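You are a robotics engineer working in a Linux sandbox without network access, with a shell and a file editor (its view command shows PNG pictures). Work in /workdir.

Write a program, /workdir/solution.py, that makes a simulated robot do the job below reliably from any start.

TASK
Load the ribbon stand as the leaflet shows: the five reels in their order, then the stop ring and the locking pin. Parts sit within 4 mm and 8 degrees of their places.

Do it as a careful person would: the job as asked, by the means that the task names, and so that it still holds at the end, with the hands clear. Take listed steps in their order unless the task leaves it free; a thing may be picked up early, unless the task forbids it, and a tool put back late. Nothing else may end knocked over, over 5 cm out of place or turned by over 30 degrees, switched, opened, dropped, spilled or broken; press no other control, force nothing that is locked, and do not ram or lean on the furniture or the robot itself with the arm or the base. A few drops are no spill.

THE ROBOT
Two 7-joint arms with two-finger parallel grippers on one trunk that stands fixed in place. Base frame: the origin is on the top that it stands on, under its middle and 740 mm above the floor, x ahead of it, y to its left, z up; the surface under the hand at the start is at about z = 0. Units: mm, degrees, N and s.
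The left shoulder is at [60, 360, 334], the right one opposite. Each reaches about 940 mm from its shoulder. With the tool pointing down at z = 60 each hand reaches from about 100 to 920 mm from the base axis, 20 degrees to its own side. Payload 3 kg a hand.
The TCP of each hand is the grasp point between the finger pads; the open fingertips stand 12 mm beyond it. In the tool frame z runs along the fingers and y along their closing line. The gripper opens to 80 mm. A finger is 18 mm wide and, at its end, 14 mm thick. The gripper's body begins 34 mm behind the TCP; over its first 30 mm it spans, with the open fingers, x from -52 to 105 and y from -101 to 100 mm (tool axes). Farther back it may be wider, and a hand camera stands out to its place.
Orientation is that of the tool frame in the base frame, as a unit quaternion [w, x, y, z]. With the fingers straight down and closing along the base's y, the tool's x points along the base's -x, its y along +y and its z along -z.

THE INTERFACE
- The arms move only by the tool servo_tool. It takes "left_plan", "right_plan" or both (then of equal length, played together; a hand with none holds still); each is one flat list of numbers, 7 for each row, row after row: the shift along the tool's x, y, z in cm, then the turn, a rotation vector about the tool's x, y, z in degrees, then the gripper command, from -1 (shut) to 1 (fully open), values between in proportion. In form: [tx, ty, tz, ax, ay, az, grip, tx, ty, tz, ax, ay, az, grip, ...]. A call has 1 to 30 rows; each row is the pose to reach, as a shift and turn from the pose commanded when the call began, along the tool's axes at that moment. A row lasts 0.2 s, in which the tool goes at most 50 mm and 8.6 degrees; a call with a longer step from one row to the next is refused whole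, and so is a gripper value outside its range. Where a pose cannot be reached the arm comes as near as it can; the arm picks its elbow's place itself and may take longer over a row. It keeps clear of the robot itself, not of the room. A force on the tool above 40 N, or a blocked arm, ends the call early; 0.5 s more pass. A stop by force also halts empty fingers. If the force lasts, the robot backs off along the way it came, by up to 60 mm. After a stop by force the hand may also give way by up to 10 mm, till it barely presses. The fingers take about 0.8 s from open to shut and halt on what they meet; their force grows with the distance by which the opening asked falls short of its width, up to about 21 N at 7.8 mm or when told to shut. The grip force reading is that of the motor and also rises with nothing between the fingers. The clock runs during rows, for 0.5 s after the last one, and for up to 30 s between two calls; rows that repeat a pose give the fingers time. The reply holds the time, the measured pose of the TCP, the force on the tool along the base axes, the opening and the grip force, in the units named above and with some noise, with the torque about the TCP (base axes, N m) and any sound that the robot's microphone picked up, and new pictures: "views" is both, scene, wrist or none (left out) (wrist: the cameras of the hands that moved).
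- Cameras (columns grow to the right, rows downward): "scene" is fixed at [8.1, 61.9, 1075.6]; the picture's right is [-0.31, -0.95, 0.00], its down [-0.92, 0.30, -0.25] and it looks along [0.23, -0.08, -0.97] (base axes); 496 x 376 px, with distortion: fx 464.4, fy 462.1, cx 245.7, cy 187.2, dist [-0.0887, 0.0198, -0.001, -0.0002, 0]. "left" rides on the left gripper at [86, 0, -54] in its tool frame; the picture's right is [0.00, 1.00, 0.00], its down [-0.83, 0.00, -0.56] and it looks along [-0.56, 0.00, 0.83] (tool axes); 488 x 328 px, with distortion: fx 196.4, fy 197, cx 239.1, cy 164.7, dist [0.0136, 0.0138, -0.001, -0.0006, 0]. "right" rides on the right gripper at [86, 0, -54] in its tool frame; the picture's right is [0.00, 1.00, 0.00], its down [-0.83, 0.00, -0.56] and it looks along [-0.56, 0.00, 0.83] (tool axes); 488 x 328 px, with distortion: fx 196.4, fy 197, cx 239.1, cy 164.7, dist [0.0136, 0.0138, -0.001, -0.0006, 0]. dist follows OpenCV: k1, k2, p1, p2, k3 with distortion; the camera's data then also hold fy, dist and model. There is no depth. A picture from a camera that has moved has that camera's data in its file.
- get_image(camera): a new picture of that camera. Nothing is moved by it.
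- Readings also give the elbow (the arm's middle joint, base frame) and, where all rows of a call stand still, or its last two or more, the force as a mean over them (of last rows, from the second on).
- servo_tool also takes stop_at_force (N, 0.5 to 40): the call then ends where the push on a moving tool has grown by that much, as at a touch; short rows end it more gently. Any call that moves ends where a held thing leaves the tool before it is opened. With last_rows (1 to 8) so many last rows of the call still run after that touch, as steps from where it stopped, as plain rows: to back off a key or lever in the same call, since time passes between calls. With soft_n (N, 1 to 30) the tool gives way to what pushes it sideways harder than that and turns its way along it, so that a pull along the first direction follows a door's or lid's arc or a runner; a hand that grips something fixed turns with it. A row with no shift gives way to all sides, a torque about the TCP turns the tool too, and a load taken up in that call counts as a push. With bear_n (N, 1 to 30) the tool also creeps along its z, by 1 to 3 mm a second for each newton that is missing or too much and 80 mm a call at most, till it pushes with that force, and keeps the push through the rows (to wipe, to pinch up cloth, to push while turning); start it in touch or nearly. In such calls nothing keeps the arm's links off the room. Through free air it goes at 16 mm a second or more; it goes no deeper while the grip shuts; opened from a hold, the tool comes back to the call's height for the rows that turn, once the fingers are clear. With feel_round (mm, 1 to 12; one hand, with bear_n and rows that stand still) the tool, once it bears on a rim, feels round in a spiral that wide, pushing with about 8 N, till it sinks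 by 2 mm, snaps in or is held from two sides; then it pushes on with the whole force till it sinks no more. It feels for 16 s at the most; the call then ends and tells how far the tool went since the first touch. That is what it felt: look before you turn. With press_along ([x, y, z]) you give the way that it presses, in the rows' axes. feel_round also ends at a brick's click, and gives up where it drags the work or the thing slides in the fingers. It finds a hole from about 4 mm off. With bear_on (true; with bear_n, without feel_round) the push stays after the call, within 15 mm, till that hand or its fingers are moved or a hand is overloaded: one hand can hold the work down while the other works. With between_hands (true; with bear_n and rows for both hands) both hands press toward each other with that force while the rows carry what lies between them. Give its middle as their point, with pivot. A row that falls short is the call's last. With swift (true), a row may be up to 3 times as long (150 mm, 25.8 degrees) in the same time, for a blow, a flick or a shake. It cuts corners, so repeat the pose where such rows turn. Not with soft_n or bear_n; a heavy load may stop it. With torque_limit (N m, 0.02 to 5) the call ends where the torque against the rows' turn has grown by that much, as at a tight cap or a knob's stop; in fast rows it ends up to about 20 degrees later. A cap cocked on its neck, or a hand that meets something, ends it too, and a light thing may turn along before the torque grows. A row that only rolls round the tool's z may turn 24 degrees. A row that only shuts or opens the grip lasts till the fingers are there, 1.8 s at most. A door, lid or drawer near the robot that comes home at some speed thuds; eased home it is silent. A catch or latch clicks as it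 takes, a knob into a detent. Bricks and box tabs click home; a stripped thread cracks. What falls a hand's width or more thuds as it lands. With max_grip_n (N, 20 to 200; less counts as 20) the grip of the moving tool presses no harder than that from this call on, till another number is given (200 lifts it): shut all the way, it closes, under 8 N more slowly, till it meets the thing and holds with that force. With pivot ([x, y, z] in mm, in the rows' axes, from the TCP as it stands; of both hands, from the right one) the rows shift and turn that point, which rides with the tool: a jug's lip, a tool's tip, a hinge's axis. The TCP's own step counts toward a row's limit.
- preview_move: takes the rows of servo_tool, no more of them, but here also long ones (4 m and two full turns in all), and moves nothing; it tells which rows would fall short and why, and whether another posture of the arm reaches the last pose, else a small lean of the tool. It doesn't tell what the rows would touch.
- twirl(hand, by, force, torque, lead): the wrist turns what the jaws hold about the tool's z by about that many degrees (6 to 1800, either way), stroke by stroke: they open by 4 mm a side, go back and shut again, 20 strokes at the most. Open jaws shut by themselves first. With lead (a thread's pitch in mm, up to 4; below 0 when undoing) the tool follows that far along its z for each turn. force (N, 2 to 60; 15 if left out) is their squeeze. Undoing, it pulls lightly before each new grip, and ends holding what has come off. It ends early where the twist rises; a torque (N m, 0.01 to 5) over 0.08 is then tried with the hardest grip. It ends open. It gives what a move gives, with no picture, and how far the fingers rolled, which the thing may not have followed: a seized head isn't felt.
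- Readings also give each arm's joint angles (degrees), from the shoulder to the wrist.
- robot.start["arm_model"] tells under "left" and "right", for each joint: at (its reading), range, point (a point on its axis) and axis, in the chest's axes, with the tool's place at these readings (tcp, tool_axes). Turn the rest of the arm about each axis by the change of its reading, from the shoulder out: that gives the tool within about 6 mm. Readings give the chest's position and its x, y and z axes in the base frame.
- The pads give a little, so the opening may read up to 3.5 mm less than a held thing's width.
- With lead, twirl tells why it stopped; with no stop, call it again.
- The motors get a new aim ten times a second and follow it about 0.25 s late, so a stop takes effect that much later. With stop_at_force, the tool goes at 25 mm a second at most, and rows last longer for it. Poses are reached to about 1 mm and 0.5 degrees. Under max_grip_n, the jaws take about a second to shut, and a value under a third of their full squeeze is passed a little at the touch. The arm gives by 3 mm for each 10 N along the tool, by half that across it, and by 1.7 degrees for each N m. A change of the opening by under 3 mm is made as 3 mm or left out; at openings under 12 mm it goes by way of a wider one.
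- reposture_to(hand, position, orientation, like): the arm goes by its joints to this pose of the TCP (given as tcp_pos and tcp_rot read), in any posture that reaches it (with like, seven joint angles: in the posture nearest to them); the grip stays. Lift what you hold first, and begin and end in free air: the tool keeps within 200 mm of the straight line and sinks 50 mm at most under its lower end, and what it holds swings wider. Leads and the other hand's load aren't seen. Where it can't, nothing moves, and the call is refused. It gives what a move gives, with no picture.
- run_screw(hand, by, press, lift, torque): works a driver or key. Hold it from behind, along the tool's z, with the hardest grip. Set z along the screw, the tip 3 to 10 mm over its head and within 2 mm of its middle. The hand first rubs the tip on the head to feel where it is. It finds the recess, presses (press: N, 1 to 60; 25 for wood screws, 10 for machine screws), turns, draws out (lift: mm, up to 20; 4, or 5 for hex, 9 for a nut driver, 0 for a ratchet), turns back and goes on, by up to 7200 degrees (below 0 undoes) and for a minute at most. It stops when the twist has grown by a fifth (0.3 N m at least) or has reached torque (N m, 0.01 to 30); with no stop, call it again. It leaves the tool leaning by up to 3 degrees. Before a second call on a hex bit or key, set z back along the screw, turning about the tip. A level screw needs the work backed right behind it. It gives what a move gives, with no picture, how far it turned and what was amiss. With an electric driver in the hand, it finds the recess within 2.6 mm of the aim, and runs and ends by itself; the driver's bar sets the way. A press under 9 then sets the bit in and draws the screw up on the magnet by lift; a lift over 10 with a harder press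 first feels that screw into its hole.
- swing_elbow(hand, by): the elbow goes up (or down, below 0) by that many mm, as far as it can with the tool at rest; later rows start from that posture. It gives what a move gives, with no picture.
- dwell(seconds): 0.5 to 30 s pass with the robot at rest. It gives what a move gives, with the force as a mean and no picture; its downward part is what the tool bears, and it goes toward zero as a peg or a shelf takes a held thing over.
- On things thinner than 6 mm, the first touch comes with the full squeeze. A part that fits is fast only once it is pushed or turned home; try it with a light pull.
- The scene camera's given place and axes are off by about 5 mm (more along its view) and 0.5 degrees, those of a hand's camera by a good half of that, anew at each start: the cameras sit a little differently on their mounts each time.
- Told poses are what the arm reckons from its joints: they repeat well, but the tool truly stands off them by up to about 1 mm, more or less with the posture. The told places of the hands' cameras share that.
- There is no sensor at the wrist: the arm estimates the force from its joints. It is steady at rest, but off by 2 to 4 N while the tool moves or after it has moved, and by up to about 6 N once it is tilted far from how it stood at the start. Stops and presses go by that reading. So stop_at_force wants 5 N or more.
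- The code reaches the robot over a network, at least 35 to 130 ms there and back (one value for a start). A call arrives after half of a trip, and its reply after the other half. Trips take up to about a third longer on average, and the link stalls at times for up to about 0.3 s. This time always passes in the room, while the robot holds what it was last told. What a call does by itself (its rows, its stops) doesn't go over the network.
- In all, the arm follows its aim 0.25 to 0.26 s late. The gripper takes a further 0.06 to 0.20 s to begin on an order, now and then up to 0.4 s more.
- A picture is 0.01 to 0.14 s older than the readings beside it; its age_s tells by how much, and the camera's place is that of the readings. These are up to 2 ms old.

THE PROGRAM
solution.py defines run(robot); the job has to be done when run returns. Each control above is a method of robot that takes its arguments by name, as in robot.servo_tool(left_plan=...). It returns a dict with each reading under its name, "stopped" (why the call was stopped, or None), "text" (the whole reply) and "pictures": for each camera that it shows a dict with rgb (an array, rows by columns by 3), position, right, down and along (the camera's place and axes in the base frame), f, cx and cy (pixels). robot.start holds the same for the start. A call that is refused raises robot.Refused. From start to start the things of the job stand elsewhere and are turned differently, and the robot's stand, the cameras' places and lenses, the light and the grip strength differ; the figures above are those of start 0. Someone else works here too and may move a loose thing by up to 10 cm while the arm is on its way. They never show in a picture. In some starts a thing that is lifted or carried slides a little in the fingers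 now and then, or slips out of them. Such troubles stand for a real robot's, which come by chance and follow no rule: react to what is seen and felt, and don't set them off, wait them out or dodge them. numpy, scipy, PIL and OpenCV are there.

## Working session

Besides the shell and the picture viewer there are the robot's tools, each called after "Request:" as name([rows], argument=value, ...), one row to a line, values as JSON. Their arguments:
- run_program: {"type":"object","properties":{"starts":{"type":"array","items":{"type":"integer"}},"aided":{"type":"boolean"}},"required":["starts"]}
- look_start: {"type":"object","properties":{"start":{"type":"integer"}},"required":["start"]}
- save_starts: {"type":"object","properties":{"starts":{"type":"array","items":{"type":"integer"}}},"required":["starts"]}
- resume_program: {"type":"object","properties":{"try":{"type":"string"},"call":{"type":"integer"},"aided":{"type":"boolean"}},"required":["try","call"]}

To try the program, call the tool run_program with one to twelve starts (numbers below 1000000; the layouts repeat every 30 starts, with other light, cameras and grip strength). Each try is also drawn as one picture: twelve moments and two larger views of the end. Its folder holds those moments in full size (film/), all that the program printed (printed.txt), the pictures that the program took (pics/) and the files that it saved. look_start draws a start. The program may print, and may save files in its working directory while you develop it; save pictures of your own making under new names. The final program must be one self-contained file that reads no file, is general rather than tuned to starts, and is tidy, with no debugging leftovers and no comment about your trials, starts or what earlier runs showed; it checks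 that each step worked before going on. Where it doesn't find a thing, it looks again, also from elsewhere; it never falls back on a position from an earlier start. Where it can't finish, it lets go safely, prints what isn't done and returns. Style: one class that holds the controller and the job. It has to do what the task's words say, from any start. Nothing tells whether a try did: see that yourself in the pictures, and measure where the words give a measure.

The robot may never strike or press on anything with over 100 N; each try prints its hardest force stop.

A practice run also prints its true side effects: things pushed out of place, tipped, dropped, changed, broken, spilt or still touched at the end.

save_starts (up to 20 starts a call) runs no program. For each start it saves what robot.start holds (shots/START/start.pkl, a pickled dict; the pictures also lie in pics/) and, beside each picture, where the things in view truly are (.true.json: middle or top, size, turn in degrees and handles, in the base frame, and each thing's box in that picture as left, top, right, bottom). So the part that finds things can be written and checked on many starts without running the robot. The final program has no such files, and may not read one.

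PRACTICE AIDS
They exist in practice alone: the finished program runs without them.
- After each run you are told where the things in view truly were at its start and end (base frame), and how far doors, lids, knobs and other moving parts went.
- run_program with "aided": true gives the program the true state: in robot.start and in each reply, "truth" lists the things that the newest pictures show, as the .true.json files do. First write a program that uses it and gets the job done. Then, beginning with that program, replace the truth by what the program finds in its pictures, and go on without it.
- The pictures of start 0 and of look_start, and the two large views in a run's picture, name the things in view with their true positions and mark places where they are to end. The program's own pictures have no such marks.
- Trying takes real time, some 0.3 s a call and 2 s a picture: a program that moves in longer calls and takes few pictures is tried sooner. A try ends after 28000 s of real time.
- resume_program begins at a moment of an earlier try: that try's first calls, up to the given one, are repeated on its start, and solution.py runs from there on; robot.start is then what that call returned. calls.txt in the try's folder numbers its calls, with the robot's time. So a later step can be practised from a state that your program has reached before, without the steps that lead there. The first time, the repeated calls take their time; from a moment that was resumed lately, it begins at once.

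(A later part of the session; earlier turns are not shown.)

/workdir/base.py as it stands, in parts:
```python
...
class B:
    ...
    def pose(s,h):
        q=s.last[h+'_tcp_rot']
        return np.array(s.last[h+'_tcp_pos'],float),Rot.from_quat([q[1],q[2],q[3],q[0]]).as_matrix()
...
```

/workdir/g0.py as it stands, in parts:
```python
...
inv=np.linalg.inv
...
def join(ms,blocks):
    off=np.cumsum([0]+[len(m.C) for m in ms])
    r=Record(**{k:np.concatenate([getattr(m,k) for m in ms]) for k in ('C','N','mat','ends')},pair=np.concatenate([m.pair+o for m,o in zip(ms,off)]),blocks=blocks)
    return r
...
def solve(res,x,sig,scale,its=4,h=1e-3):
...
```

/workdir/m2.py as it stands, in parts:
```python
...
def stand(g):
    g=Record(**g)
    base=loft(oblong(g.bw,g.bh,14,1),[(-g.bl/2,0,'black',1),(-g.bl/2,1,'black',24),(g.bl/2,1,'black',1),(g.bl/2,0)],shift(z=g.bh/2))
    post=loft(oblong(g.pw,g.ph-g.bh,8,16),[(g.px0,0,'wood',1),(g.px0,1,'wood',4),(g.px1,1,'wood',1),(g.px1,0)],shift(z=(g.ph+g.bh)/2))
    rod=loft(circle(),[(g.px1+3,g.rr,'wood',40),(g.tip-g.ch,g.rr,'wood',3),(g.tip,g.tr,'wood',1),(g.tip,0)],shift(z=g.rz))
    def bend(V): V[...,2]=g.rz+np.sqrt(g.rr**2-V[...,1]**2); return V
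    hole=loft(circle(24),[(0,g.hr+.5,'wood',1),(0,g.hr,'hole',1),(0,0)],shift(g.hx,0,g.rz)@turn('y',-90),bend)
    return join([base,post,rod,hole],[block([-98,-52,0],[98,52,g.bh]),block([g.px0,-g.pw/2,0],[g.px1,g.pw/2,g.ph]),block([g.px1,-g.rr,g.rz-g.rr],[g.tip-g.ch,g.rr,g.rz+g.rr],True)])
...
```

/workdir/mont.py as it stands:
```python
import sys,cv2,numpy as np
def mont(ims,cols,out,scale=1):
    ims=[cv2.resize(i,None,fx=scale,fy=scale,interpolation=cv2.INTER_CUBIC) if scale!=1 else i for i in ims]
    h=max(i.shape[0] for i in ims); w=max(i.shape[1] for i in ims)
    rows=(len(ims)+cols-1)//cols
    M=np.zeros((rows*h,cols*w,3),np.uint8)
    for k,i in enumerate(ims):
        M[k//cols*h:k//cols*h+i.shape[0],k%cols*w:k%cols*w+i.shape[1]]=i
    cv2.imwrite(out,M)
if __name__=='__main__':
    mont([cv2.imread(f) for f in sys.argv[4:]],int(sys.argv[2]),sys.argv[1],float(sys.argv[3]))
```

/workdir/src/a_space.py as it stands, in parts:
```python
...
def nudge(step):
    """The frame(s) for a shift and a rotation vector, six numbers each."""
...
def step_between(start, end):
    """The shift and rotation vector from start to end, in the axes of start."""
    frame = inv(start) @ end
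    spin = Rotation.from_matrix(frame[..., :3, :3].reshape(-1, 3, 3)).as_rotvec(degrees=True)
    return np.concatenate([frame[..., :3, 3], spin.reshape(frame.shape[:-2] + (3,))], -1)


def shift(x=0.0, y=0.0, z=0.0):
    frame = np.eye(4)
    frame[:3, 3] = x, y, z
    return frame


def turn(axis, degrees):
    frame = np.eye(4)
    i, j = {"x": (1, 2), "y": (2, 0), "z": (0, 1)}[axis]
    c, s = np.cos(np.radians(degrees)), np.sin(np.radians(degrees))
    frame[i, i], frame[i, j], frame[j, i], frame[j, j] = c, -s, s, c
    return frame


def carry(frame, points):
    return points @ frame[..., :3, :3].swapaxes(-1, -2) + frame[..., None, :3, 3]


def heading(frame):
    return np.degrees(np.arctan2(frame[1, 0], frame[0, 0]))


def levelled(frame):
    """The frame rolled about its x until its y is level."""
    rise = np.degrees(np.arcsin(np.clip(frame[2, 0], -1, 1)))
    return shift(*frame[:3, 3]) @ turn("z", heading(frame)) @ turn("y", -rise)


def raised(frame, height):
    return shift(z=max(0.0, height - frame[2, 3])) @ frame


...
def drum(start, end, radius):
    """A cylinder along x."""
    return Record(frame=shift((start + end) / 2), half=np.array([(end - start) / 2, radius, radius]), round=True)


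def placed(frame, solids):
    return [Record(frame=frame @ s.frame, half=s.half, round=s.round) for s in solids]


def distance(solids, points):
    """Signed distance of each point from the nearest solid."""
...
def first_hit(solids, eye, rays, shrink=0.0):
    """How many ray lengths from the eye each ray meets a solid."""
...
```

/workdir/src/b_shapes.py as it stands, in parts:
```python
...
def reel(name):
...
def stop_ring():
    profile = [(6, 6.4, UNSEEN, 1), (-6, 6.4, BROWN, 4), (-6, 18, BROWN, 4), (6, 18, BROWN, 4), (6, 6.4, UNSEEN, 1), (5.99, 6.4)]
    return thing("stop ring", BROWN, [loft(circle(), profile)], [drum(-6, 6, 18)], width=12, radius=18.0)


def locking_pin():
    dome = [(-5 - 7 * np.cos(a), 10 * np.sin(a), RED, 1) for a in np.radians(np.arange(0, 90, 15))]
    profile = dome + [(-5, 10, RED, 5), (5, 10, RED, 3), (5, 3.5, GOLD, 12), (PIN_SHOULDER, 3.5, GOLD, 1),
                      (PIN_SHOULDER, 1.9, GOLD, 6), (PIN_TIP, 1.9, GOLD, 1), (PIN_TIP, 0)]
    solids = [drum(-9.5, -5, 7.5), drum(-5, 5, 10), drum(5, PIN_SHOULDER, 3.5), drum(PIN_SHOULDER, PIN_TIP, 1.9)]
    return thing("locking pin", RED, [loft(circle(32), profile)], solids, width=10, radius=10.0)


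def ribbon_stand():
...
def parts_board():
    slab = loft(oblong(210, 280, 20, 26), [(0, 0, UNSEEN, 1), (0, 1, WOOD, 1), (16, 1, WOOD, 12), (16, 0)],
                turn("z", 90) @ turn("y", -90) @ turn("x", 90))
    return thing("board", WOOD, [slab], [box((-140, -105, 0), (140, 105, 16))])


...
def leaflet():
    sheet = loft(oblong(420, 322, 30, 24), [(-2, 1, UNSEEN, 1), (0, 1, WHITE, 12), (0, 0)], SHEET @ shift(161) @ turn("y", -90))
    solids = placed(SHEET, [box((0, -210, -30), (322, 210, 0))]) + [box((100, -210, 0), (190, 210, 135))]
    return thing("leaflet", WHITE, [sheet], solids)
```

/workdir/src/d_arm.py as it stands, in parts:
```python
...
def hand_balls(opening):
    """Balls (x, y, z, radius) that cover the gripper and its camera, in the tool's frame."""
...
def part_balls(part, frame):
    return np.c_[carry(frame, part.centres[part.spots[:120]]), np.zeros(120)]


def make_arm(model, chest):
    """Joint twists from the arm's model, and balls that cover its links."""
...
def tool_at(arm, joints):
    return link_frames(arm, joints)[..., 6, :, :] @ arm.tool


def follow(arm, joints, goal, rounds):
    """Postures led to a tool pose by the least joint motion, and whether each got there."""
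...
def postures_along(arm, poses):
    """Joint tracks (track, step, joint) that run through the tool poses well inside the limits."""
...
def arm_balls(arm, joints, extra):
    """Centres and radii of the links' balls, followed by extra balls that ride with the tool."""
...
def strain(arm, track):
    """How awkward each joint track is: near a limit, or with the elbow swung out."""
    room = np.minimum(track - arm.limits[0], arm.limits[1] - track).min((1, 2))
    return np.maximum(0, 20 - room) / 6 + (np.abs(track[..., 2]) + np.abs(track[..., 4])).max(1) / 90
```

```bash
cd /workdir/src
cat > c_vision.py <<'E'
# ---------------------------------------------------------------- pictures

def finger_solids(opening):
    inner = opening / 2
    finger = [box((-10, inner - 0.5, -14), (10, inner + 16, 13)), box((-12, inner, -40), (12, inner + 28, -12))]
    return finger + placed(turn("z", 180), finger)


def make_view(picture, tool, opening, mount):
    eye = shift(*picture["position"])
    eye[:3, :3] = Rotation.from_matrix(np.transpose([picture[k] for k in ("right", "down", "along")])).as_matrix()
    return Record(eye=eye @ mount, tool=tool, fingers=placed(tool, finger_solids(opening)), dist=picture["dist"],
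                  focal=np.array([picture["f"], picture["fy"]]), centre=np.array([picture["cx"], picture["cy"]]),
                  image=cv2.GaussianBlur(picture["rgb"].astype(np.float32), (0, 0), 0.6))


def pixels(view, points):
    """Where points, given in the camera's frame, show in the picture."""
    x, y = np.moveaxis(points[..., :2] / np.maximum(points[..., 2:], 1), -1, 0)
    k1, k2, p1, p2 = view.dist[:4]
    square = np.minimum(x * x + y * y, 4)
    swell = 1 + square * (k1 + k2 * square)
    return view.centre + view.focal * np.stack([x * swell + 2 * p1 * x * y + p2 * (square + 2 * x * x),
                                                y * swell + 2 * p2 * x * y + p1 * (square + 2 * y * y)], -1)


def inside(view, spots, border=0):
    return np.all((spots >= border) & (spots <= np.array(view.image.shape[1::-1]) - 1 - border), -1)


def outline(item, pose, view, others):
    """The model's visible contours: their points on the model, their pixels, normals and lengths."""
    eye = view.eye[:3, 3]
    to_camera = inv(view.eye) @ pose
    front = np.sum(item.areas * (inv(to_camera)[:3, 3] - item.centres), 1)[item.sides] > 0
    colours = item.colours[item.sides]
    edges = item.edges[(front[:, 0] != front[:, 1]) | (front.all(1) & (colours[:, 0] != colours[:, 1]))]
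    points = edges.mean(1)
    ends = pixels(view, carry(to_camera, edges))
    spots, run = ends.mean(1), ends[:, 1] - ends[:, 0]
    length = norm(run, axis=1)
    rays = carry(pose, points) - eye
    shown = inside(view, spots, 5) & (carry(to_camera, points)[:, 2] > 15) & (length > 0.2)
    shown &= first_hit(placed(pose, item.solids), eye, rays, 0.4) > 1
    shown &= first_hit(view.fingers + others, eye, rays) > 1 - 1 / norm(rays, axis=1)
    return points[shown], spots[shown], run[shown, ::-1] * [-1, 1] / length[shown, None], length[shown]


def nearest_edges(view, spots, normals, reach):
    """How far along its normal the clearest edge lies from each spot, and how sharp that edge is."""
    steps = np.arange(-reach - 1.5, reach + 1.51, 0.25)
    lines = spots[:, None] + normals[:, None] * steps[:, None]
    sideways = normals[:, None, ::-1] * [1, -1]
    profile = np.mean([cv2.remap(view.image, (lines + sideways * k).astype(np.float32), None, cv2.INTER_CUBIC,
                                 borderMode=cv2.BORDER_REPLICATE) for k in (-1, 0, 1)], 0)
    slope = norm(profile[:, 4:] - profile[:, :-4], axis=2)
    middle, steps = slope[:, 2:-2], steps[4:-4]
    peaks = middle * (middle >= slope[:, 1:-3]) * (middle >= slope[:, 3:-1])
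    best = (peaks * np.exp(-0.5 * (steps / reach) ** 2)).argmax(1)
    rows = np.arange(len(best))
    before, at, after = (slope[rows, best + k] for k in (0, 2, 4))
    between = np.clip((before - after) / np.minimum(before - 2 * at + after, -1e-6), -2, 2)
    return steps[best] + between / 4, peaks[rows, best]


def fit_edges(item, pose, views, others, spread, reaches=(3, 2, 1.5, 1.2), mount_spread=None):
    """Draw the model's contours onto the pictures' edges.

    Returns the pose, the share of the contours that lie on an edge, and the camera's correction.
    """
    spread = np.r_[spread, np.full(6, 1e-3) if mount_spread is None else mount_spread]
    state, share = np.zeros(12), 0.0
    for reach in reaches:
        found = []
        for view in views:
            moved = Record(**{**vars(view), "eye": view.eye @ nudge(state[6:])})
            points, spots, normals, length = outline(item, pose @ nudge(state[:6]), moved, others)
            if len(points):
                off, sharp = nearest_edges(view, spots, normals, reach)
                weight = np.minimum(sharp / 30, 1) * (sharp > 6) * np.minimum(length / 3, 1)
                found.append((view, points, spots + normals * off[:, None], normals, weight))
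        if not found:
            return pose, 0.0, np.eye(4)
        weights = np.concatenate([f[4] for f in found])
        for _ in range(3):
            trials = state + np.vstack([np.zeros(12), 1e-3 * np.eye(12)])
            poses, mounts = pose @ nudge(trials[:, :6]), nudge(trials[:, 6:])
            misses = np.hstack([np.sum((pixels(view, carry(inv(view.eye @ mounts) @ poses, points)) - seen) * normals, -1)
                                for view, points, seen, normals, _ in found])
            miss, slopes = misses[0], (misses[1:] - misses[0]) / 1e-3
            trust = slopes * weights / (1 + (miss / (reach / 4)) ** 2) / 0.5 ** 2
            state -= np.linalg.solve(trust @ slopes.T + np.diag(spread ** -2.0), trust @ miss + state / spread ** 2)
        share = np.mean((np.abs(miss) < 0.8) & (weights > 0))
    return pose @ nudge(state[:6]), share, nudge(state[6:])


E
cat > e_job.py <<'E'
# ---------------------------------------------------------------- the controller and the job

HANDS = ("left", "right")
PARKED = np.array([0, -35, 0, 120, 0, 95, 0], float)
HOVER = 175.0               # height of the tool on its way, clear of the loaded stand
TOUCH = 6.0                 # force that ends a careful move


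class Loader:
    def __init__(self, robot):
        self.robot = robot
        self.reading = robot.start
        chest = shift(*robot.start["chest position"])
        chest[:3, :3] = np.transpose(robot.start["chest axes"])
        self.arms = {hand: make_arm(robot.start["arm_model"][hand], chest) for hand in HANDS}
        self.mounts = {hand: np.eye(4) for hand in HANDS}
        self.openings = {hand: 80.0 for hand in HANDS}
        self.hand = None            # the hand that is away from its parking place
        self.load = None            # the part that it holds, with its frame in the tool
        self.stand, self.leaflet, self.boards = ribbon_stand(), leaflet(), []
        self.pin = locking_pin()
        self.parts = [reel(name) for name in REELS] + [stop_ring(), self.pin]
        self.fixed = [box((-2000, -2000, -200), (2000, 2000, 0))] + placed(turn("y", -90), [drum(0, 1200, 85)])
        self.fixed += self.arms["left"].base + self.arms["right"].base
        self.bounds = [box((100, -900, 0), (900, 900, 300))]    # unknown ground, until it has been looked at

    # ------------------------------------------------------------ moving

    def tool(self):
        w, x, y, z = self.reading[self.hand + "_tcp_rot"]
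        frame = shift(*self.reading[self.hand + "_tcp_pos"])
        frame[:3, :3] = Rotation.from_quat([x, y, z, w]).as_matrix()
        return frame

    def joints(self, hand):
        return np.array(self.reading[hand + "_joint angles"])

    def width(self):
        return self.reading[self.hand + "_gripper_width"]

    def command(self, control, **arguments):
        """Run a control; returns why it stopped early, if it did."""
        try:
            self.reading = control(**arguments)
        except self.robot.Refused as refusal:
            raise RuntimeError(f"the robot refused a move: {refusal}") from None
        if self.load and self.width() < self.load.width - 4:
            part, self.load = self.load.part, None
            part.pose = None
            raise RuntimeError(f"the {part.name} slipped out of the fingers")
        return self.reading["stopped"]

    def servo(self, steps, **options):
        grip = self.openings[self.hand] / 40 - 1
        plan = [float(value) for step in steps for value in (*step[:3] / 10, *step[3:], grip)]
        return self.command(self.robot.servo_tool, **{self.hand + "_plan": plan}, **options)

    def glide(self, goal, touch=None):
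        """Go straight toward the goal; returns whether something stopped the tool."""
        step = step_between(self.tool(), goal)
        count = min(30, int(max(norm(step[:3]) / (5 if touch else 25), norm(step[3:]) / 6)) + 1)
        options = {"stop_at_force": touch} if touch else {}
        return bool(self.servo([step * k / count for k in range(1, count + 1)], **options))

    def move(self, goal, within=3.0, touch=None):
        """Go straight to the goal, and make up what is missing."""
        for _ in range(4):
            if self.glide(goal, touch):
                raise RuntimeError("the hand met something on its way")
            miss = np.abs(step_between(self.tool(), goal))
            if miss.max() < within:
                return
        if miss.max() > max(within, 1.0):
            raise RuntimeError("the hand fell short of its goal")

    def set_fingers(self, opening):
        self.openings[self.hand] = opening
        self.servo([np.zeros(6)] * 2)

    def solids(self, *ignored):
        things = [self.stand, self.leaflet] + self.boards + self.parts
        ignored += (self.load.part,) if self.load else ()
        return [solid for item in things if item.pose is not None and not any(item is other for other in ignored)
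                for solid in placed(item.pose, item.solids)]

    def room(self, *ignored):
        return self.fixed + self.bounds + self.solids(*ignored)

    def riding(self):
        """The balls that cover the working hand and its load."""
        balls = hand_balls(self.width())
        return np.vstack([balls, part_balls(self.load.part, self.load.frame)]) if self.load else balls

    def clearance(self, hand, joints, balls, solids):
        """The least gap, at each posture, between an arm and the solids or the other arm."""
        other = HANDS[hand == "left"]
        resting = self.joints(other) if hand == self.hand else PARKED
        around, girths = arm_balls(self.arms[other], resting, hand_balls(80)[-9:])
        centres, radii = arm_balls(self.arms[hand], joints, balls)
        gaps = (norm(centres[..., None, :] - around, axis=-1) - girths).min(-1)
        gaps[..., 2:] = np.minimum(gaps[..., 2:], distance(solids, centres[..., 2:, :]))
        return (gaps - radii).min(-1)

    def posture_for(self, hand, poses):
        """The easiest clear posture from which the tool can be led through the poses: (cost, joints)."""
        arm = self.arms[hand]
        tracks = postures_along(arm, poses)
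        if len(tracks):
            gaps = self.clearance(hand, tracks, hand_balls(0)[-9:] * [1, 1, 1, 0.5], self.room()).min(1)
            now = self.joints(hand) if hand == self.hand else PARKED
            costs = strain(arm, tracks) + np.maximum(0, 15 - gaps) / 10 + np.abs(tracks[:, 0] - now).max(1) / 400
            if gaps.max() > 0:
                best = np.argmin(np.where(gaps > 0, costs, np.inf))
                return costs[best], tracks[best, 0]
        return np.inf, None

    def route(self, goal):
        """Postures that lead to the goal when the joints turn evenly from one to the next."""
        arm, start = self.arms[self.hand], self.joints(self.hand)
        balls, solids = self.riding(), self.room()
        margin = min(12.0, self.clearance(self.hand, np.array([start, goal]), balls, solids).min() - 1)

        def lifted(joints, height):
            return follow(arm, joints[None], raised(tool_at(arm, joints), height), 10)[0][0]

        def clear(first, last):
            line = np.linspace(first, last, int(np.abs(last - first).max() / 4) + 2)
            return self.clearance(self.hand, line, balls, solids).min() > margin

        ways = [[]] + [[lifted(start, height), lifted(goal, height)] for height in (220, 290, 370)]
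        ways += [[first, np.r_[PARKED[:6], joints[6]], last] for first, last in ways[1:] for joints in (start, goal)]
        for way in ways:
            if all(clear(first, last) for first, last in zip([start] + way, way + [goal])):
                return way + [goal]
        raise RuntimeError("there is no clear way for the arm")

    def travel(self, hand, goal):
        """Bring an arm to a posture through free air, with the other one parked."""
        if self.hand not in (hand, None):
            self.travel(self.hand, PARKED)
        self.hand = hand
        for target in self.route(goal):
            start = self.joints(hand)
            count = int(np.ceil(np.max((np.abs(target - start) - 1) / [50, 50, 50, 50, 70, 70, 330])))
            for joints in np.linspace(start, target, count + 1)[1:]:
                tool = tool_at(self.arms[hand], joints)
                x, y, z, w = Rotation.from_matrix(tool[:3, :3]).as_quat()
                if self.command(self.robot.reposture_to, hand=hand, position=tool[:3, 3].tolist(),
                                orientation=[w, x, y, z], like=joints.tolist()):
                    raise RuntimeError("the arm met something on its way")

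    # ------------------------------------------------------------ choosing grips

    def seat(self, part):
        """A part's place on the stand, with x along the way that it goes in."""
        if part is self.pin:
            return self.stand.pose @ shift(CROSS_HOLE, 0, ROD_HEIGHT + ROD_RADIUS + PIN_SHOULDER) @ turn("y", 90)
        before = sum(other.width for other in itertools.takewhile(lambda other: other is not part, self.parts))
        return self.stand.pose @ shift(POST_FACE + before + part.width / 2, 0, ROD_HEIGHT) @ turn("z", 180)

    def depth(self, part):
        """How far a part travels from its first touch of the rod to its place."""
        if part is self.pin:
            return PIN_TIP - PIN_SHOULDER
        return ROD_TIP - (inv(self.stand.pose) @ self.seat(part))[0, 3] + part.width / 2

    @staticmethod
    def swept(poses, balls, solids):
        """The least gap between the solids and balls that ride through the poses."""
        frames = [poses[0][None]]
        for start, end in zip(poses, poses[1:]):
            step = step_between(start, end)
            frames.append(start @ nudge(np.linspace(step, 0 * step, int(norm(step[:3]) / 15) + 1, endpoint=False)))
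        return (distance(solids, carry(np.concatenate(frames), balls[:, :3])) - balls[:, 3]).min()

    @staticmethod
    def approach(tool):
        near = tool @ shift(z=-55)
        return [raised(near, max(HOVER, near[2, 3] + 30)), near, tool]

    def grips(self, part):
        """Ways to hold a part so that it can go onto the stand, the most upright first."""
        pin = part is self.pin
        setback = 0 if pin else np.clip((22 - part.width) / 2 + 0.5, 0, 4.5)
        pitches = (90, 75, 60, 50, 45, 40, 35, 30) if pin else (0, 12, 25, 35, 45)
        ways = (0,) if pin else (0, 180)
        grips = []
        for face, side, pitch, roll in itertools.product(ways, ways, pitches, range(0, 360, 12)):
            frame = levelled(part.pose @ turn("z", face)) @ turn("x", roll)
            grip = shift(-setback) @ turn("y", -pitch) @ DOWN @ turn("z", side)
            lean = np.degrees(np.arccos(np.clip(-(frame @ grip)[2, 2], -1, 1)))
            aslant = np.degrees(np.arcsin(min(1, abs(frame[2, 1]))))
            if lean < 53:
                cost = (lean / 30) ** 2 + (abs(90 * pin - pitch) / 30) ** 2 + aslant / 12 + side / 120
                grips.append(Record(cost=cost, key=(pitch, side), frame=frame, tool=frame @ grip, span=2 * part.radius))
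        return sorted(grips, key=lambda grip: grip.cost)

    def make_room(self, part, tool, span):
        """The opening, and the tool raised a little if need be, with which the fingers fit round a part."""
        solids = self.room(part)
        rises = np.arange(0, 11.1 if part is not self.pin else 8.1, 0.5)
        for slack in (16, 10, 6):
            balls = hand_balls(span + slack)
            points = carry(tool, balls[:, :3]) + rises[:, None, None] * [0, 0, 1]
            fits = np.flatnonzero((distance(solids, points) - balls[:, 3]).min(1) > 1.0)
            if len(fits):
                higher = shift(z=rises[fits[0]]) @ tool
                if self.swept(self.approach(higher), balls, solids) > 1.0:
                    return span + slack, higher
        return None, None

    def plan_pick(self, part, grips, sequel):
        """The best hand and grip; sequel(hand, grip, held) is the cost of what is then done with the part."""
        best = Record(cost=np.inf)
        for grip in grips:
            if grip.cost + 1 > best.cost:
                break
            opening, tool = self.make_room(part, grip.tool, grip.span)
            for hand in HANDS if opening else ():
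                cost = grip.cost + (2 * part.radius + 16 - opening).clip(0) / 8 + sequel(hand, grip, inv(tool) @ grip.frame)
                if cost < best.cost:
                    extra, joints = self.posture_for(hand, self.approach(tool) + [raised(tool, HOVER)])
                    if cost + extra < best.cost:
                        best = Record(cost=cost + extra, hand=hand, joints=joints, grip=grip, opening=opening)
        return best

    def mounting(self, part, held, roll, depth):
        """Tool poses: over the start of a part's way in, at that start, at its end, and drawn back."""
        start = self.seat(part) @ turn("x", roll) @ shift(-self.depth(part))
        entry, end = start @ shift(-20) @ inv(held), start @ shift(depth) @ inv(held)
        return [raised(entry, max(HOVER, entry[2, 3] + 40)), entry, end, *self.approach(end)[1::-1]]

    def plan_mount(self, hand, part, held):
        """The best way to put a held part on the stand; a reel may be only hung on the rod's end."""
        if part is self.pin:
            ways = [(abs(np.sin(np.radians(roll))), roll, self.depth(part)) for roll in range(0, 360, 15)]
        else:
            ways = [(abs(roll) / 15 + extra, roll, depth) for roll in (0, 15, -15, 30, -30, 45, -45)
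                    for extra, depth in ((0, self.depth(part)), (4, part.width + 10))]
        best = Record(cost=np.inf)
        solids, balls = self.room(part), hand_balls(2 * part.radius + 10)
        for cost, roll, depth in sorted(ways):
            if cost + 0.5 > best.cost:
                break
            poses = self.mounting(part, held, roll, depth)
            if min(self.swept(poses, balls, solids), self.swept(poses[:2], part_balls(part, held), solids)) > 0.5:
                extra, joints = self.posture_for(hand, poses)
                if cost + extra < best.cost:
                    best = Record(cost=cost + extra, joints=joints, roll=roll, depth=depth)
        return best

    def plan_fetch(self, part):
        costs = {}

        def sequel(hand, grip, held):
            if (hand, grip.key) not in costs:
                costs[hand, grip.key] = self.plan_mount(hand, part, held).cost
            return costs[hand, grip.key]

        return self.plan_pick(part, self.grips(part), sequel)

E
cd ..
cat > devlib.py <<'E'
import pickle,json,time,sys,glob
def source(files='a_space b_shapes c_vision d_arm e_job f_job'.split()):
    import os
    return ''.join(open(f'/workdir/src/{f}.py').read() for f in files if os.path.exists(f'/workdir/src/{f}.py'))
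open('/workdir/built.py','w').write(source())
from built import *
from mont import mont
exec(open('/workdir/src/truth.py').read())
E
cat > src/truth.py <<'E'
def true_pose(t):
    n=t['name']; c=t['centre']
    if n=='ribbon stand': return shift(c[0],c[1],c[2]-59)@turn('z',t['yaw'])
    if n=='parts board': return shift(c[0],c[1],0)@turn('z',t['yaw']+90)
    if n=='stand leaflet': return shift(c[0],c[1],0)@turn('z',t['yaw']+90)@shift(-96)
    P=shift(*c)@turn('z',t['yaw']+90)@turn('y',90-t['tilt'])
    return P@shift(-(PIN_TIP-23)) if n=='locking pin' else P
def true_name(item): return {'stand':'ribbon stand','leaflet':'stand leaflet','board':'parts board'}.get(item.name,item.name.replace(' reel',' ribbon reel'))
E
cat > feas.py <<'E'
from devlib import *
TR=pickle.load(open('truth30.pkl','rb'))
def setup(s):
    st=pickle.load(open(f'shots/{s}/start.pkl','rb'))
    L=Loader(Record(start=st)); th=TR[s]
    if 'stop ring' not in th: th['stop ring']=dict(name='stop ring',centre=[245,100,30],yaw=180,tilt=90)
    for it in [L.stand,L.leaflet]+L.parts: it.pose=true_pose(th[true_name(it)])
    g=L.parts[1].pose; r=L.parts[2].pose
    def near(P,off):
        Q=P.copy(); Q[2,3]=0; Q=Q@turn('z',90)
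        if abs(heading(Q))>95: Q=Q@turn('z',180)
        return Q@shift(*off)
    for P,off in ((g,(5,50)),(r,(0,-45))):
        b=parts_board(); b.pose=near(P,off)
        for t in th['boards']:
            if norm(true_pose(t)[:2,3]-P[:2,3])<90: b.pose=true_pose(t)
        L.boards.append(b)
    lx=L.leaflet.pose[0,3]+96
    L.bounds=[box((lx+110,-2000,0),(2000,2000,2000)),box((-2000,540,0),(2000,2000,2000))]
    return L
if __name__=='__main__':
  for s in map(int,sys.argv[1:]):
    L=setup(s); out=[]
    for p in L.parts:
        t=time.time(); pl=L.plan_fetch(p)
        if np.isfinite(pl.cost):
            op,tool=L.make_room(p,pl.grip.tool,pl.grip.span); m=L.plan_mount(pl.hand,p,inv(tool)@pl.grip.frame)
            out.append(f"{p.name[:4]} {pl.hand[0]} {pl.cost:.1f} {pl.grip.key} sl{np.degrees(np.arcsin(tool[2,1])):.0f} r{m.roll}{'' if m.depth==L.depth(p) else 'H'} {time.time()-t:.0f}s")
        else: out.append(f'{p.name[:4]} NONE {time.time()-t:.0f}s')
        p.pose=L.seat(p)
    print(s,' | '.join(out),flush=True)
E
sed -i 's/(2 \* part.radius + 16 - opening).clip(0) \/ 8/(grip.span + 16 - opening) \/ 8/' src/e_job.py
export OMP_NUM_THREADS=1 OPENBLAS_NUM_THREADS=1; python3 feas.py 0 1 2 3; python3 -c "
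from feas import *
L=setup(0)
for h in HANDS: print(tool_at(L.arms[h],PARKED).round(2))
b=parts_board(); print(b.centres.min(0),b.centres.max(0),b.areas[b.colours==WOOD].sum(0))
for it in (L.leaflet,L.stand,L.pin,L.parts[0]): print(it.centres.min(0),it.centres.max(0),(it.areas*it.centres).sum()/3)
"
```

```text
0 red  r 1.8 (12, 0) sl0 r0 1s | gold r 1.0 (0, 0) sl0 r0 0s | gree l 0.6 (0, 0) sl0 r0 0s | pink r 0.4 (0, 0) sl0 r0 0s | blue l 1.1 (0, 0) sl0 r0 0s | stop r 1.5 (0, 0) sl0 r0 0s | lock NONE 0s
1 red  l 2.6 (12, 0) sl0 r0 1s | gold l 1.4 (12, 0) sl0 r0 0s | gree l 0.6 (0, 0) sl0 r0 0s | pink l 1.7 (12, 0) sl0 r0 0s | blue l 1.3 (0, 0) sl0 r0 0s | stop r 3.0 (0, 0) sl0 r15 1s | lock l 6.5 (40, 0) sl0 r0 1s
2 red  l 0.6 (0, 0) sl0 r0 0s | gold r 1.0 (12, 0) sl0 r0 0s | gree l 0.6 (0, 0) sl0 r0 0s | pink r 0.7 (0, 0) sl0 r0 0s | blue l 1.1 (0, 0) sl0 r0 0s | stop r 2.2 (0, 0) sl0 r0 0s | lock r 1.0 (90, 0) sl0 r0 0s
3 red  l 3.4 (12, 0) sl-12 r0 1s | gold l 1.4 (12, 0) sl0 r0 1s | gree l 0.9 (0, 0) sl0 r0 0s | pink l 1.5 (0, 0) sl0 r0 0s | blue NONE 4s | stop l 2.9 (0, 0) sl0 r0 1s | lock NONE 1s
[[ -1.    -0.     0.   409.63]
 [ -0.     1.     0.   359.98]
 [ -0.     0.    -1.   548.88]
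 [  0.     0.     0.     1.  ]]
[[  -1.     -0.     -0.    409.72]
 [  -0.      1.     -0.   -359.99]
 [   0.     -0.     -1.    548.82]
 [   0.      0.      0.      1.  ]]
[-1.40000000e+02 -1.05000000e+02 -3.21469785e-15] [140. 105.  16.] [4.25984889e-28 5.11590770e-12 5.88000000e+04]
[   0.81915204 -210.           -0.57357644] [185.51076455 210.         263.19338182] 180320.00000000044
[-98. -52.   0.] [ 98.  52. 118.] 346770.2407420349
[-11.88074039  -9.9039264   -9.9039264 ] [33.5        9.9039264  9.9039264] 5386.868388982218
[-13.         -27.88022806 -27.88022806] [13.         27.88022806 27.88022806] 56486.82904337849
```

```bash
cd /workdir; export OMP_NUM_THREADS=1 OPENBLAS_NUM_THREADS=1; (python3 feas.py $(seq 4 16) > /tmp/f1 &  sleep 1; python3 feas.py $(seq 17 29) > /tmp/f2; wait); cat /tmp/f1 /tmp/f2
```

```text
4 red  r 4.4 (0, 0) sl-12 r-15 2s | gold l 2.5 (0, 0) sl0 r0 1s | gree l 1.6 (0, 0) sl0 r0 1s | pink l 2.2 (0, 0) sl0 r0 1s | blue l 2.1 (0, 0) sl0 r0 1s | stop r 4.5 (0, 0) sl0 r-15 2s | lock NONE 0s
5 red  l 2.4 (12, 0) sl0 r0 0s | gold l 1.7 (12, 0) sl0 r0 0s | gree l 0.9 (0, 0) sl0 r0 0s | pink l 2.3 (12, 0) sl0 r0 0s | blue l 1.7 (0, 0) sl0 r0 0s | stop l 3.0 (0, 0) sl0 r0 1s | lock r 8.4 (30, 0) sl0 r45 2s
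6 red  l 2.8 (12, 180) sl-0 r0 2s | gold l 2.6 (12, 0) sl-12 r0 1s | gree l 0.9 (0, 0) sl0 r0 0s | pink l 2.2 (0, 0) sl-12 r0 1s | blue l 1.6 (0, 0) sl0 r0 0s | stop r 5.0 (0, 0) sl0 r-15 2s | lock NONE 0s
7 red  l 5.1 (25, 0) sl-12 r0 2s | gold l 1.2 (12, 0) sl0 r0 1s | gree l 1.2 (0, 0) sl0 r0 0s | pink l 1.4 (12, 0) sl0 r0 0s | blue l 5.6 (12, 0) sl24 r0 2s | stop l 2.9 (0, 0) sl0 r0 1s | lock NONE 0s
8 red  l 2.6 (12, 0) sl0 r0 1s | gold l 2.0 (12, 0) sl0 r0 0s | gree l 0.9 (0, 0) sl0 r0 0s | pink l 1.8 (0, 0) sl0 r0 0s | blue l 1.6 (0, 0) sl0 r0 0s | stop l 4.3 (0, 0) sl-12 r0 2s | lock NONE 0s
9 red  r 3.9 (25, 0) sl0 r15 2s | gold l 0.5 (0, 0) sl0 r0 0s | gree l 0.7 (0, 0) sl0 r0 0s | pink l 0.5 (0, 0) sl0 r0 0s | blue l 1.9 (12, 0) sl0 r0 0s | stop l 1.8 (0, 0) sl0 r0 0s | lock r 8.0 (30, 0) sl0 r0 1s
10 red  r 5.1 (0, 0) sl0 r-30 1s | gold r 3.9 (0, 0) sl0 r-30 1s | gree l 4.5 (0, 0) sl0 r-15 1s | pink r 3.9 (0, 0) sl0 r-30 1s | blue l 5.1 (0, 0) sl0 r-15 1s | stop r 5.4 (0, 0) sl0 r-15 1s | lock NONE 1s
11 red  l 2.1 (0, 0) sl12 r0 1s | gold l 2.0 (12, 0) sl0 r0 1s | gree l 0.6 (0, 0) sl0 r0 0s | pink l 1.2 (0, 0) sl0 r0 0s | blue l 1.1 (0, 0) sl0 r0 0s | stop r 1.8 (0, 0) sl0 r0 0s | lock r 1.0 (90, 0) sl0 r0 0s
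12 red  l 0.8 (0, 0) sl0 r0 0s | gold r 1.7 (0, 0) sl0 r0 0s | gree l 0.9 (0, 0) sl0 r0 0s | pink r 1.7 (0, 0) sl0 r0 0s | blue l 1.3 (0, 0) sl0 r0 0s | stop r 2.0 (0, 0) sl0 r0 0s | lock r 0.9 (90, 0) sl0 r0 0s
13 red  l 2.3 (12, 0) sl0 r0 0s | gold r 1.6 (12, 0) sl0 r0 0s | gree l 0.8 (0, 0) sl0 r0 0s | pink r 1.3 (12, 0) sl0 r0 0s | blue NONE 1s | stop r 0.6 (0, 0) sl0 r0 0s | lock r 7.0 (30, 0) sl0 r30 1s
14 red  l 2.7 (12, 180) sl-0 r0 1s | gold l 1.5 (12, 0) sl0 r0 0s | gree l 0.8 (0, 0) sl0 r0 0s | pink l 0.9 (0, 0) sl0 r0 0s | blue l 1.4 (0, 0) sl0 r0 0s | stop r 3.0 (0, 0) sl0 r-15 1s | lock r 10.5 (40, 0) sl0 r345 2s
15 red  l 2.4 (0, 0) sl0 r0 1s | gold r 2.3 (0, 0) sl0 r0 1s | gree l 2.3 (0, 0) sl0 r0 1s | pink r 2.4 (0, 0) sl0 r0 1s | blue l 2.7 (0, 0) sl0 r0 1s | stop r 3.4 (0, 0) sl0 r0 2s | lock r 2.2 (75, 0) sl0 r150 3s
16 red  l 4.7 (12, 0) sl-12 r0 3s | gold l 2.4 (12, 0) sl0 r0 1s | gree l 0.9 (0, 0) sl0 r0 0s | pink l 1.5 (0, 0) sl0 r0 1s | blue l 1.5 (0, 0) sl0 r0 1s | stop l 4.7 (0, 0) sl-12 r0 2s | lock NONE 1s
17 red  r 1.0 (0, 0) sl0 r0 0s | gold r 0.5 (0, 0) sl0 r0 0s | gree l 0.4 (0, 0) sl0 r0 0s | pink r 0.4 (0, 0) sl0 r0 0s | blue l 0.8 (0, 0) sl0 r0 0s | stop r 1.0 (0, 0) sl0 r0 0s | lock NONE 0s
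18 red  l 3.3 (25, 0) sl0 r0 1s | gold l 0.5 (0, 0) sl0 r0 0s | gree l 0.8 (0, 0) sl0 r0 0s | pink l 0.4 (0, 0) sl0 r0 0s | blue l 2.1 (12, 0) sl0 r0 0s | stop l 2.0 (0, 0) sl0 r0 0s | lock r 7.0 (35, 0) sl0 r315 2s
19 red  r 5.1 (0, 0) sl0 r-30 2s | gold l 1.9 (0, 0) sl0 r0 1s | gree l 2.2 (0, 0) sl0 r0 1s | pink l 2.1 (0, 0) sl0 r0 1s | blue l 4.9 (0, 0) sl0 r0 2s | stop l 3.1 (0, 0) sl0 r0 1s | lock NONE 0s
20 red  l 0.8 (0, 0) sl0 r0 0s | gold l 1.9 (12, 0) sl0 r0 1s | gree l 0.7 (0, 0) sl0 r0 0s | pink l 0.7 (0, 0) sl0 r0 0s | blue l 1.2 (0, 0) sl0 r0 0s | stop r 2.2 (0, 0) sl0 r0 0s | lock NONE 0s
21 red  l 1.2 (0, 0) sl0 r0 0s | gold r 1.0 (0, 0) sl0 r0 0s | gree l 0.7 (0, 0) sl0 r0 0s | pink r 0.4 (0, 0) sl0 r0 0s | blue l 1.0 (0, 0) sl0 r0 0s | stop r 0.9 (0, 0) sl0 r0 0s | lock NONE 0s
22 red  l 2.2 (12, 0) sl0 r0 0s | gold r 2.6 (25, 0) sl0 r0 1s | gree l 0.6 (0, 0) sl0 r0 0s | pink r 1.3 (12, 0) sl0 r0 0s | blue l 3.4 (0, 0) sl-24 r0 0s | stop r 2.4 (0, 0) sl0 r0 0s | lock NONE 0s
23 red  r 3.2 (25, 0) sl0 r0 1s | gold r 1.6 (12, 0) sl0 r0 0s | gree l 0.7 (0, 0) sl0 r0 0s | pink r 1.2 (0, 0) sl0 r0 0s | blue l 1.3 (0, 0) sl0 r0 0s | stop r 1.6 (0, 0) sl0 r0 0s | lock r 0.9 (90, 0) sl0 r0 0s
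24 red  l 3.8 (12, 0) sl0 r0 2s | gold l 1.9 (0, 0) sl0 r0 1s | gree l 1.0 (0, 0) sl0 r0 0s | pink l 1.9 (0, 0) sl0 r0 1s | blue l 1.7 (0, 0) sl0 r0 0s | stop l 3.0 (0, 0) sl0 r0 1s | lock NONE 1s
25 red  l 2.6 (0, 0) sl12 r0 1s | gold l 2.1 (0, 0) sl0 r0 0s | gree l 0.6 (0, 0) sl0 r0 0s | pink l 0.8 (0, 0) sl0 r0 0s | blue l 1.2 (0, 0) sl0 r0 0s | stop l 4.5 (0, 0) sl-12 r0 1s | lock NONE 1s
26 red  l 2.1 (0, 0) sl12 r0 0s | gold l 1.8 (12, 0) sl0 r0 0s | gree l 0.5 (0, 0) sl0 r0 0s | pink r 1.1 (12, 0) sl0 r0 0s | blue l 1.0 (0, 0) sl0 r0 0s | stop r 1.9 (0, 0) sl0 r0 0s | lock NONE 0s
27 red  NONE 2s | gold r 6.3 (0, 0) sl0 r-45 1s | gree NONE 2s | pink r 4.9 (0, 0) sl0 r-45 1s | blue NONE 2s | stop r 7.7 (0, 0) sl-12 r-45 1s | lock NONE 1s
28 red  l 3.6 (12, 0) sl-12 r0 1s | gold l 1.7 (12, 0) sl0 r0 1s | gree l 1.0 (0, 0) sl0 r0 0s | pink l 1.5 (0, 0) sl0 r0 0s | blue NONE 3s | stop l 5.7 (0, 180) sl-12 r0 2s | lock r 4.0 (60, 0) sl0 r150 3s
29 red  r 10.1 (0, 0) sl12 r-45H 3s | gold r 4.5 (0, 0) sl0 r-15 1s | gree r 8.1 (0, 0) sl12 r-45 2s | pink r 4.5 (0, 0) sl0 r-15 1s | blue l 14.1 (0, 0) sl0 r-45H 2s | stop r 5.7 (0, 0) sl0 r-15 1s | lock r 3.5 (90, 0) sl0 r180 3s
```

```bash
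cd /workdir
cat > src/spy.py <<'E'


import pickle, time, traceback
class Spy:
    def __init__(s,robot):
        s.r=robot; s.start=robot.start; s.Refused=robot.Refused; s.calls=[]; s.truth={}; s.boards=[]; s.note(robot.start)
    def note(s,rep):
        for t in rep.get('truth') or []:
            if t['name']=='parts board':
                s.boards=[b for b in s.boards if norm(np.subtract(b['centre'],t['centre']))>120]+[t]
            else: s.truth[t['name']]=t
    def __getattr__(s,name):
        f=getattr(s.r,name)
        def g(**kw):
            try: rep=f(**kw)
            except s.Refused as e:
                s.calls.append((name,kw,str(e))); print('REFUSED',name,e); raise
            s.calls.append((name,kw,rep)); s.note(rep)
            if rep.get('stopped'): print('  [%d] stopped:'%len(s.calls),rep['stopped'][:200])
            elif 'out of reach' in rep.get('text',''): print('  [%d] text:'%len(s.calls),rep['text'][:200])
            return rep
        return g
    def save(s): pickle.dump((s.start,s.calls),open('calls.pkl','wb'))
def spied(body):
    def run(robot):
        spy=Spy(robot); t=time.time(); c=time.process_time()
        try: body(spy)
        except Exception: print(traceback.format_exc())
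        spy.save(); print('real %.0f cpu %.0f calls %d pics %d'%(time.time()-t,time.process_time()-c,len(spy.calls),sum(c[0]=='get_image' for c in spy.calls)))
    return run
E
cat > mk.py <<'E'
import sys,os
s=''.join(open(f'/workdir/src/{f}.py').read() for f in 'a_space b_shapes c_vision d_arm e_job f_job'.split()+sys.argv[1:] if os.path.exists(f'/workdir/src/{f}.py'))
compile(s,'solution','exec'); open('/workdir/solution.py','w').write(s); print(len(s.splitlines()),'lines')
E
cat > src/x1.py <<'E'
def body(robot):
    L=Loader(robot); L.bounds=[box((100,-900,0),(900,900,130))]
    L.leaflet.pose=true_pose(robot.truth['stand leaflet'])
    for h in HANDS:
        L.hand=h; L.move(raised(L.tool(),400))
    for h in HANDS:
        L.hand=h; L.travel(h,PARKED)
    L.hand=None
    def go(h,p,yaw,tilt):
        T=shift(*p)@turn('z',yaw)@turn('y',-tilt)@DOWN
        c,q=L.posture_for(h,[T]); print(h,p,c,q)
        if q is None: return
        L.travel(h,q); print(L.joints(h),step_between(L.tool(),T).round(1)); robot.get_image(camera=h)
    go('right',(250,0,200),0,-35)
    go('right',(250,0,400),0,-35)
    go('right',(180,-130,220),-40,-35)
    go('right',(170,-100,220),-90,-35)
    go('right',(200,200,220),-60,-35)
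    go('right',(300,330,200),0,-30)
    go('right',(220,360,230),0,0)
    go('left',(180,130,220),40,-35)
    go('left',(170,100,220),90,-35)
    go('left',(200,-200,220),60,-35)
    go('left',(300,-330,200),0,-30)
    go('left',(160,0,220),0,10)
    for h,y in (('left',380),('left',130),('right',-130),('right',-400)): go(h,(330,y,380),180,28)
    L.travel(L.hand,PARKED)
run=spied(body)
E
python3 mk.py truth spy x1
```

```text
746 lines
```

Request:
run_program(starts=[27], aided=true)

```text
start 27: the program ran to its end; ended at 20 s after 16 calls; force stops 0; side effects: none; picture: runs/008_start27/film.png
truly, at the start (base frame, mm): ribbon stand middle [197.0, -127.0, 59.0], turned 139.0 degrees; red ribbon reel middle [385.0, -407.0, 39.0], turned 179.0 degrees; gold ribbon reel middle [255.0, 64.0, 39.0], turned 175.0 degrees; green ribbon reel middle [302.0, -315.0, 39.0], turned 179.0 degrees; pink ribbon reel middle [352.0, 146.0, 39.0], turned 175.0 degrees; blue ribbon reel middle [215.0, -403.0, 39.0], turned 179.0 degrees; stop ring middle [170.0, 71.0, 30.0], turned 175.0 degrees; locking pin middle [508.0, 271.0, 10.0], turned 130.0 degrees; stand leaflet middle [562.0, -170.0, 133.0], turned -91.0 degrees; parts board middle [264.0, 113.0, 8.0], turned -95.0 degrees; parts board middle [301.0, -360.0, 8.0], turned -91.0 degrees
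truly, at the end (base frame, mm): ribbon stand middle [197.0, -127.0, 59.0], turned 139.0 degrees; red ribbon reel middle [385.0, -407.0, 39.0], turned 179.0 degrees; gold ribbon reel middle [255.0, 64.0, 39.0], turned 175.0 degrees; pink ribbon reel middle [352.0, 146.0, 39.0], turned 175.0 degrees; stop ring middle [170.0, 71.0, 30.0], turned 175.0 degrees; locking pin middle [508.0, 271.0, 10.0], turned 130.0 degrees; parts board middle [264.0, 113.0, 8.0], turned -95.0 degrees
right (250, 0, 200) 0.6907099915177595 [ 5.14896516e+01  5.75571502e-01 -1.00032838e-01  1.38762765e+02
  2.91133420e+01  6.71489140e+01 -1.46446775e+02]
[  42.2    0.6    9.1  138.8   29.3   67.1 -146.6] [-0.3  0.5 -0.1 -0.3  0.2 -0. ]
right (250, 0, 400) 0.37930070819777606 [  52.2486621   -13.80595267   -2.89619754  124.08061695   25.26613359
   93.65436713 -134.19423014]
[  51.   -13.9   -1.7  124.2   25.4   93.6 -134.3] [-0.1 -0.1 -0.7 -0.  -0.1 -0.1]
right (180, -130, 220) inf None
right (170, -100, 220) inf None
right (200, 200, 220) 1.1973756676627971 [  1.95255027  23.97233874  71.99641132 136.01691027  17.8541124
  13.98539395 -68.77294475]
[  2.6  23.5  71.5 135.9  19.2  14.2 -69.9] [-0.2 -0.1 -0.4  0.1 -0.1  0.1]
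right (300, 330, 200) 0.5130740763260226 [  58.47167268   51.65603586    9.28777428   60.40856071   19.90331875
   82.11665471 -120.04530672]
[  57.2   51.8   11.5   60.5   18.2   81.9 -119.4] [-0.1 -0.4 -0.1  0.1  0.  -0. ]
right (220, 360, 230) 2.149453948011982 [ 37.68316911  63.00241864  69.38403656  71.31195428 -57.5433239
  81.26737832 -78.52129197]
REFUSED reposture_to it found no way there; nothing moved
Traceback (most recent call last):
  File "solution.py", line 715, in run
    try: body(spy)
         ~~~~^^^^^
  File "solution.py", line 738, in body
    go('right',(220,360,230),0,0)
    ~~^^^^^^^^^^^^^^^^^^^^^^^^^^^
  File "solution.py", line 731, in go
    L.travel(h,q); print(L.joints(h),step_between(L.tool(),T).round(1)); robot.get_image(camera=h)
    ~~~~~~~~^^^^^
  File "solution.py", line 567, in travel
    if self.command(self.robot.reposture_to, hand=hand, position=tool[:3, 3].tolist(),
       ~~~~~~~~~~~~^^^^^^^^^^^^^^^^^^^^^^^^^^^^^^^^^^^^^^^^^^^^^^^^^^^^^^^^^^^^^^^^^^^
  File "solution.py", line 465, in command
    raise RuntimeError(f"the robot refused a move: {refusal}") from None
RuntimeError: the robot refused a move: it found no way there; nothing moved

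real 11 cpu 0 calls 16 pics 4
```

```bash
cd /workdir; python3 - <<'E'
from devlib import *
st,C=pickle.load(open('runs/008_start27/calls.pkl','rb'))
for n,k,r in C:
    print(n,{a:np.round(b,1).tolist() for a,b in k.items() if a in('position','like')}, r if isinstance(r,str) else r.get('time'))
P=[r['pictures'][k['camera']] for n,k,r in C if n=='get_image']
mont([p['rgb'][:,:,::-1].copy() for p in P],2,'v/a.png',2)
E
```

```text
servo_tool {} 1.8
servo_tool {} 2.9
reposture_to {'position': [409.6, 360.2, 548.9], 'like': [0.0, -35.0, 0.0, 120.0, 0.0, 95.0, 0.0]} 4.5
reposture_to {'position': [409.9, -359.8, 548.8], 'like': [0.0, -35.0, 0.0, 120.0, 0.0, 95.0, 0.0]} 6.0
reposture_to {'position': [410.9, -138.1, 375.5], 'like': [25.7, -17.3, -0.1, 129.5, 14.6, 80.9, -73.4]} 8.4
reposture_to {'position': [250.0, 0.0, 200.0], 'like': [51.5, 0.6, -0.1, 138.8, 29.1, 67.1, -146.4]} 10.9
get_image {} None
reposture_to {'position': [250.0, 0.0, 400.0], 'like': [52.2, -13.8, -2.9, 124.1, 25.3, 93.7, -134.2]} 12.4
get_image {} None
reposture_to {'position': [256.9, 103.8, 225.3], 'like': [26.5, 5.0, 35.1, 130.1, 21.6, 53.8, -101.5]} 14.2
reposture_to {'position': [200.0, 200.0, 220.0], 'like': [2.0, 24.0, 72.0, 136.0, 17.9, 14.0, -68.8]} 16.0
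get_image {} None
reposture_to {'position': [278.0, 295.9, 217.0], 'like': [30.5, 37.6, 40.4, 98.2, 19.6, 48.2, -95.0]} 17.9
reposture_to {'position': [300.0, 330.0, 200.0], 'like': [58.5, 51.7, 9.3, 60.4, 19.9, 82.1, -120.0]} 19.8
get_image {} None
reposture_to {'position': [299.7, 329.8, 290.0], 'like': [57.2, 49.3, 12.0, 52.0, 18.1, 92.1, -115.3]} it found no way there; nothing moved
```

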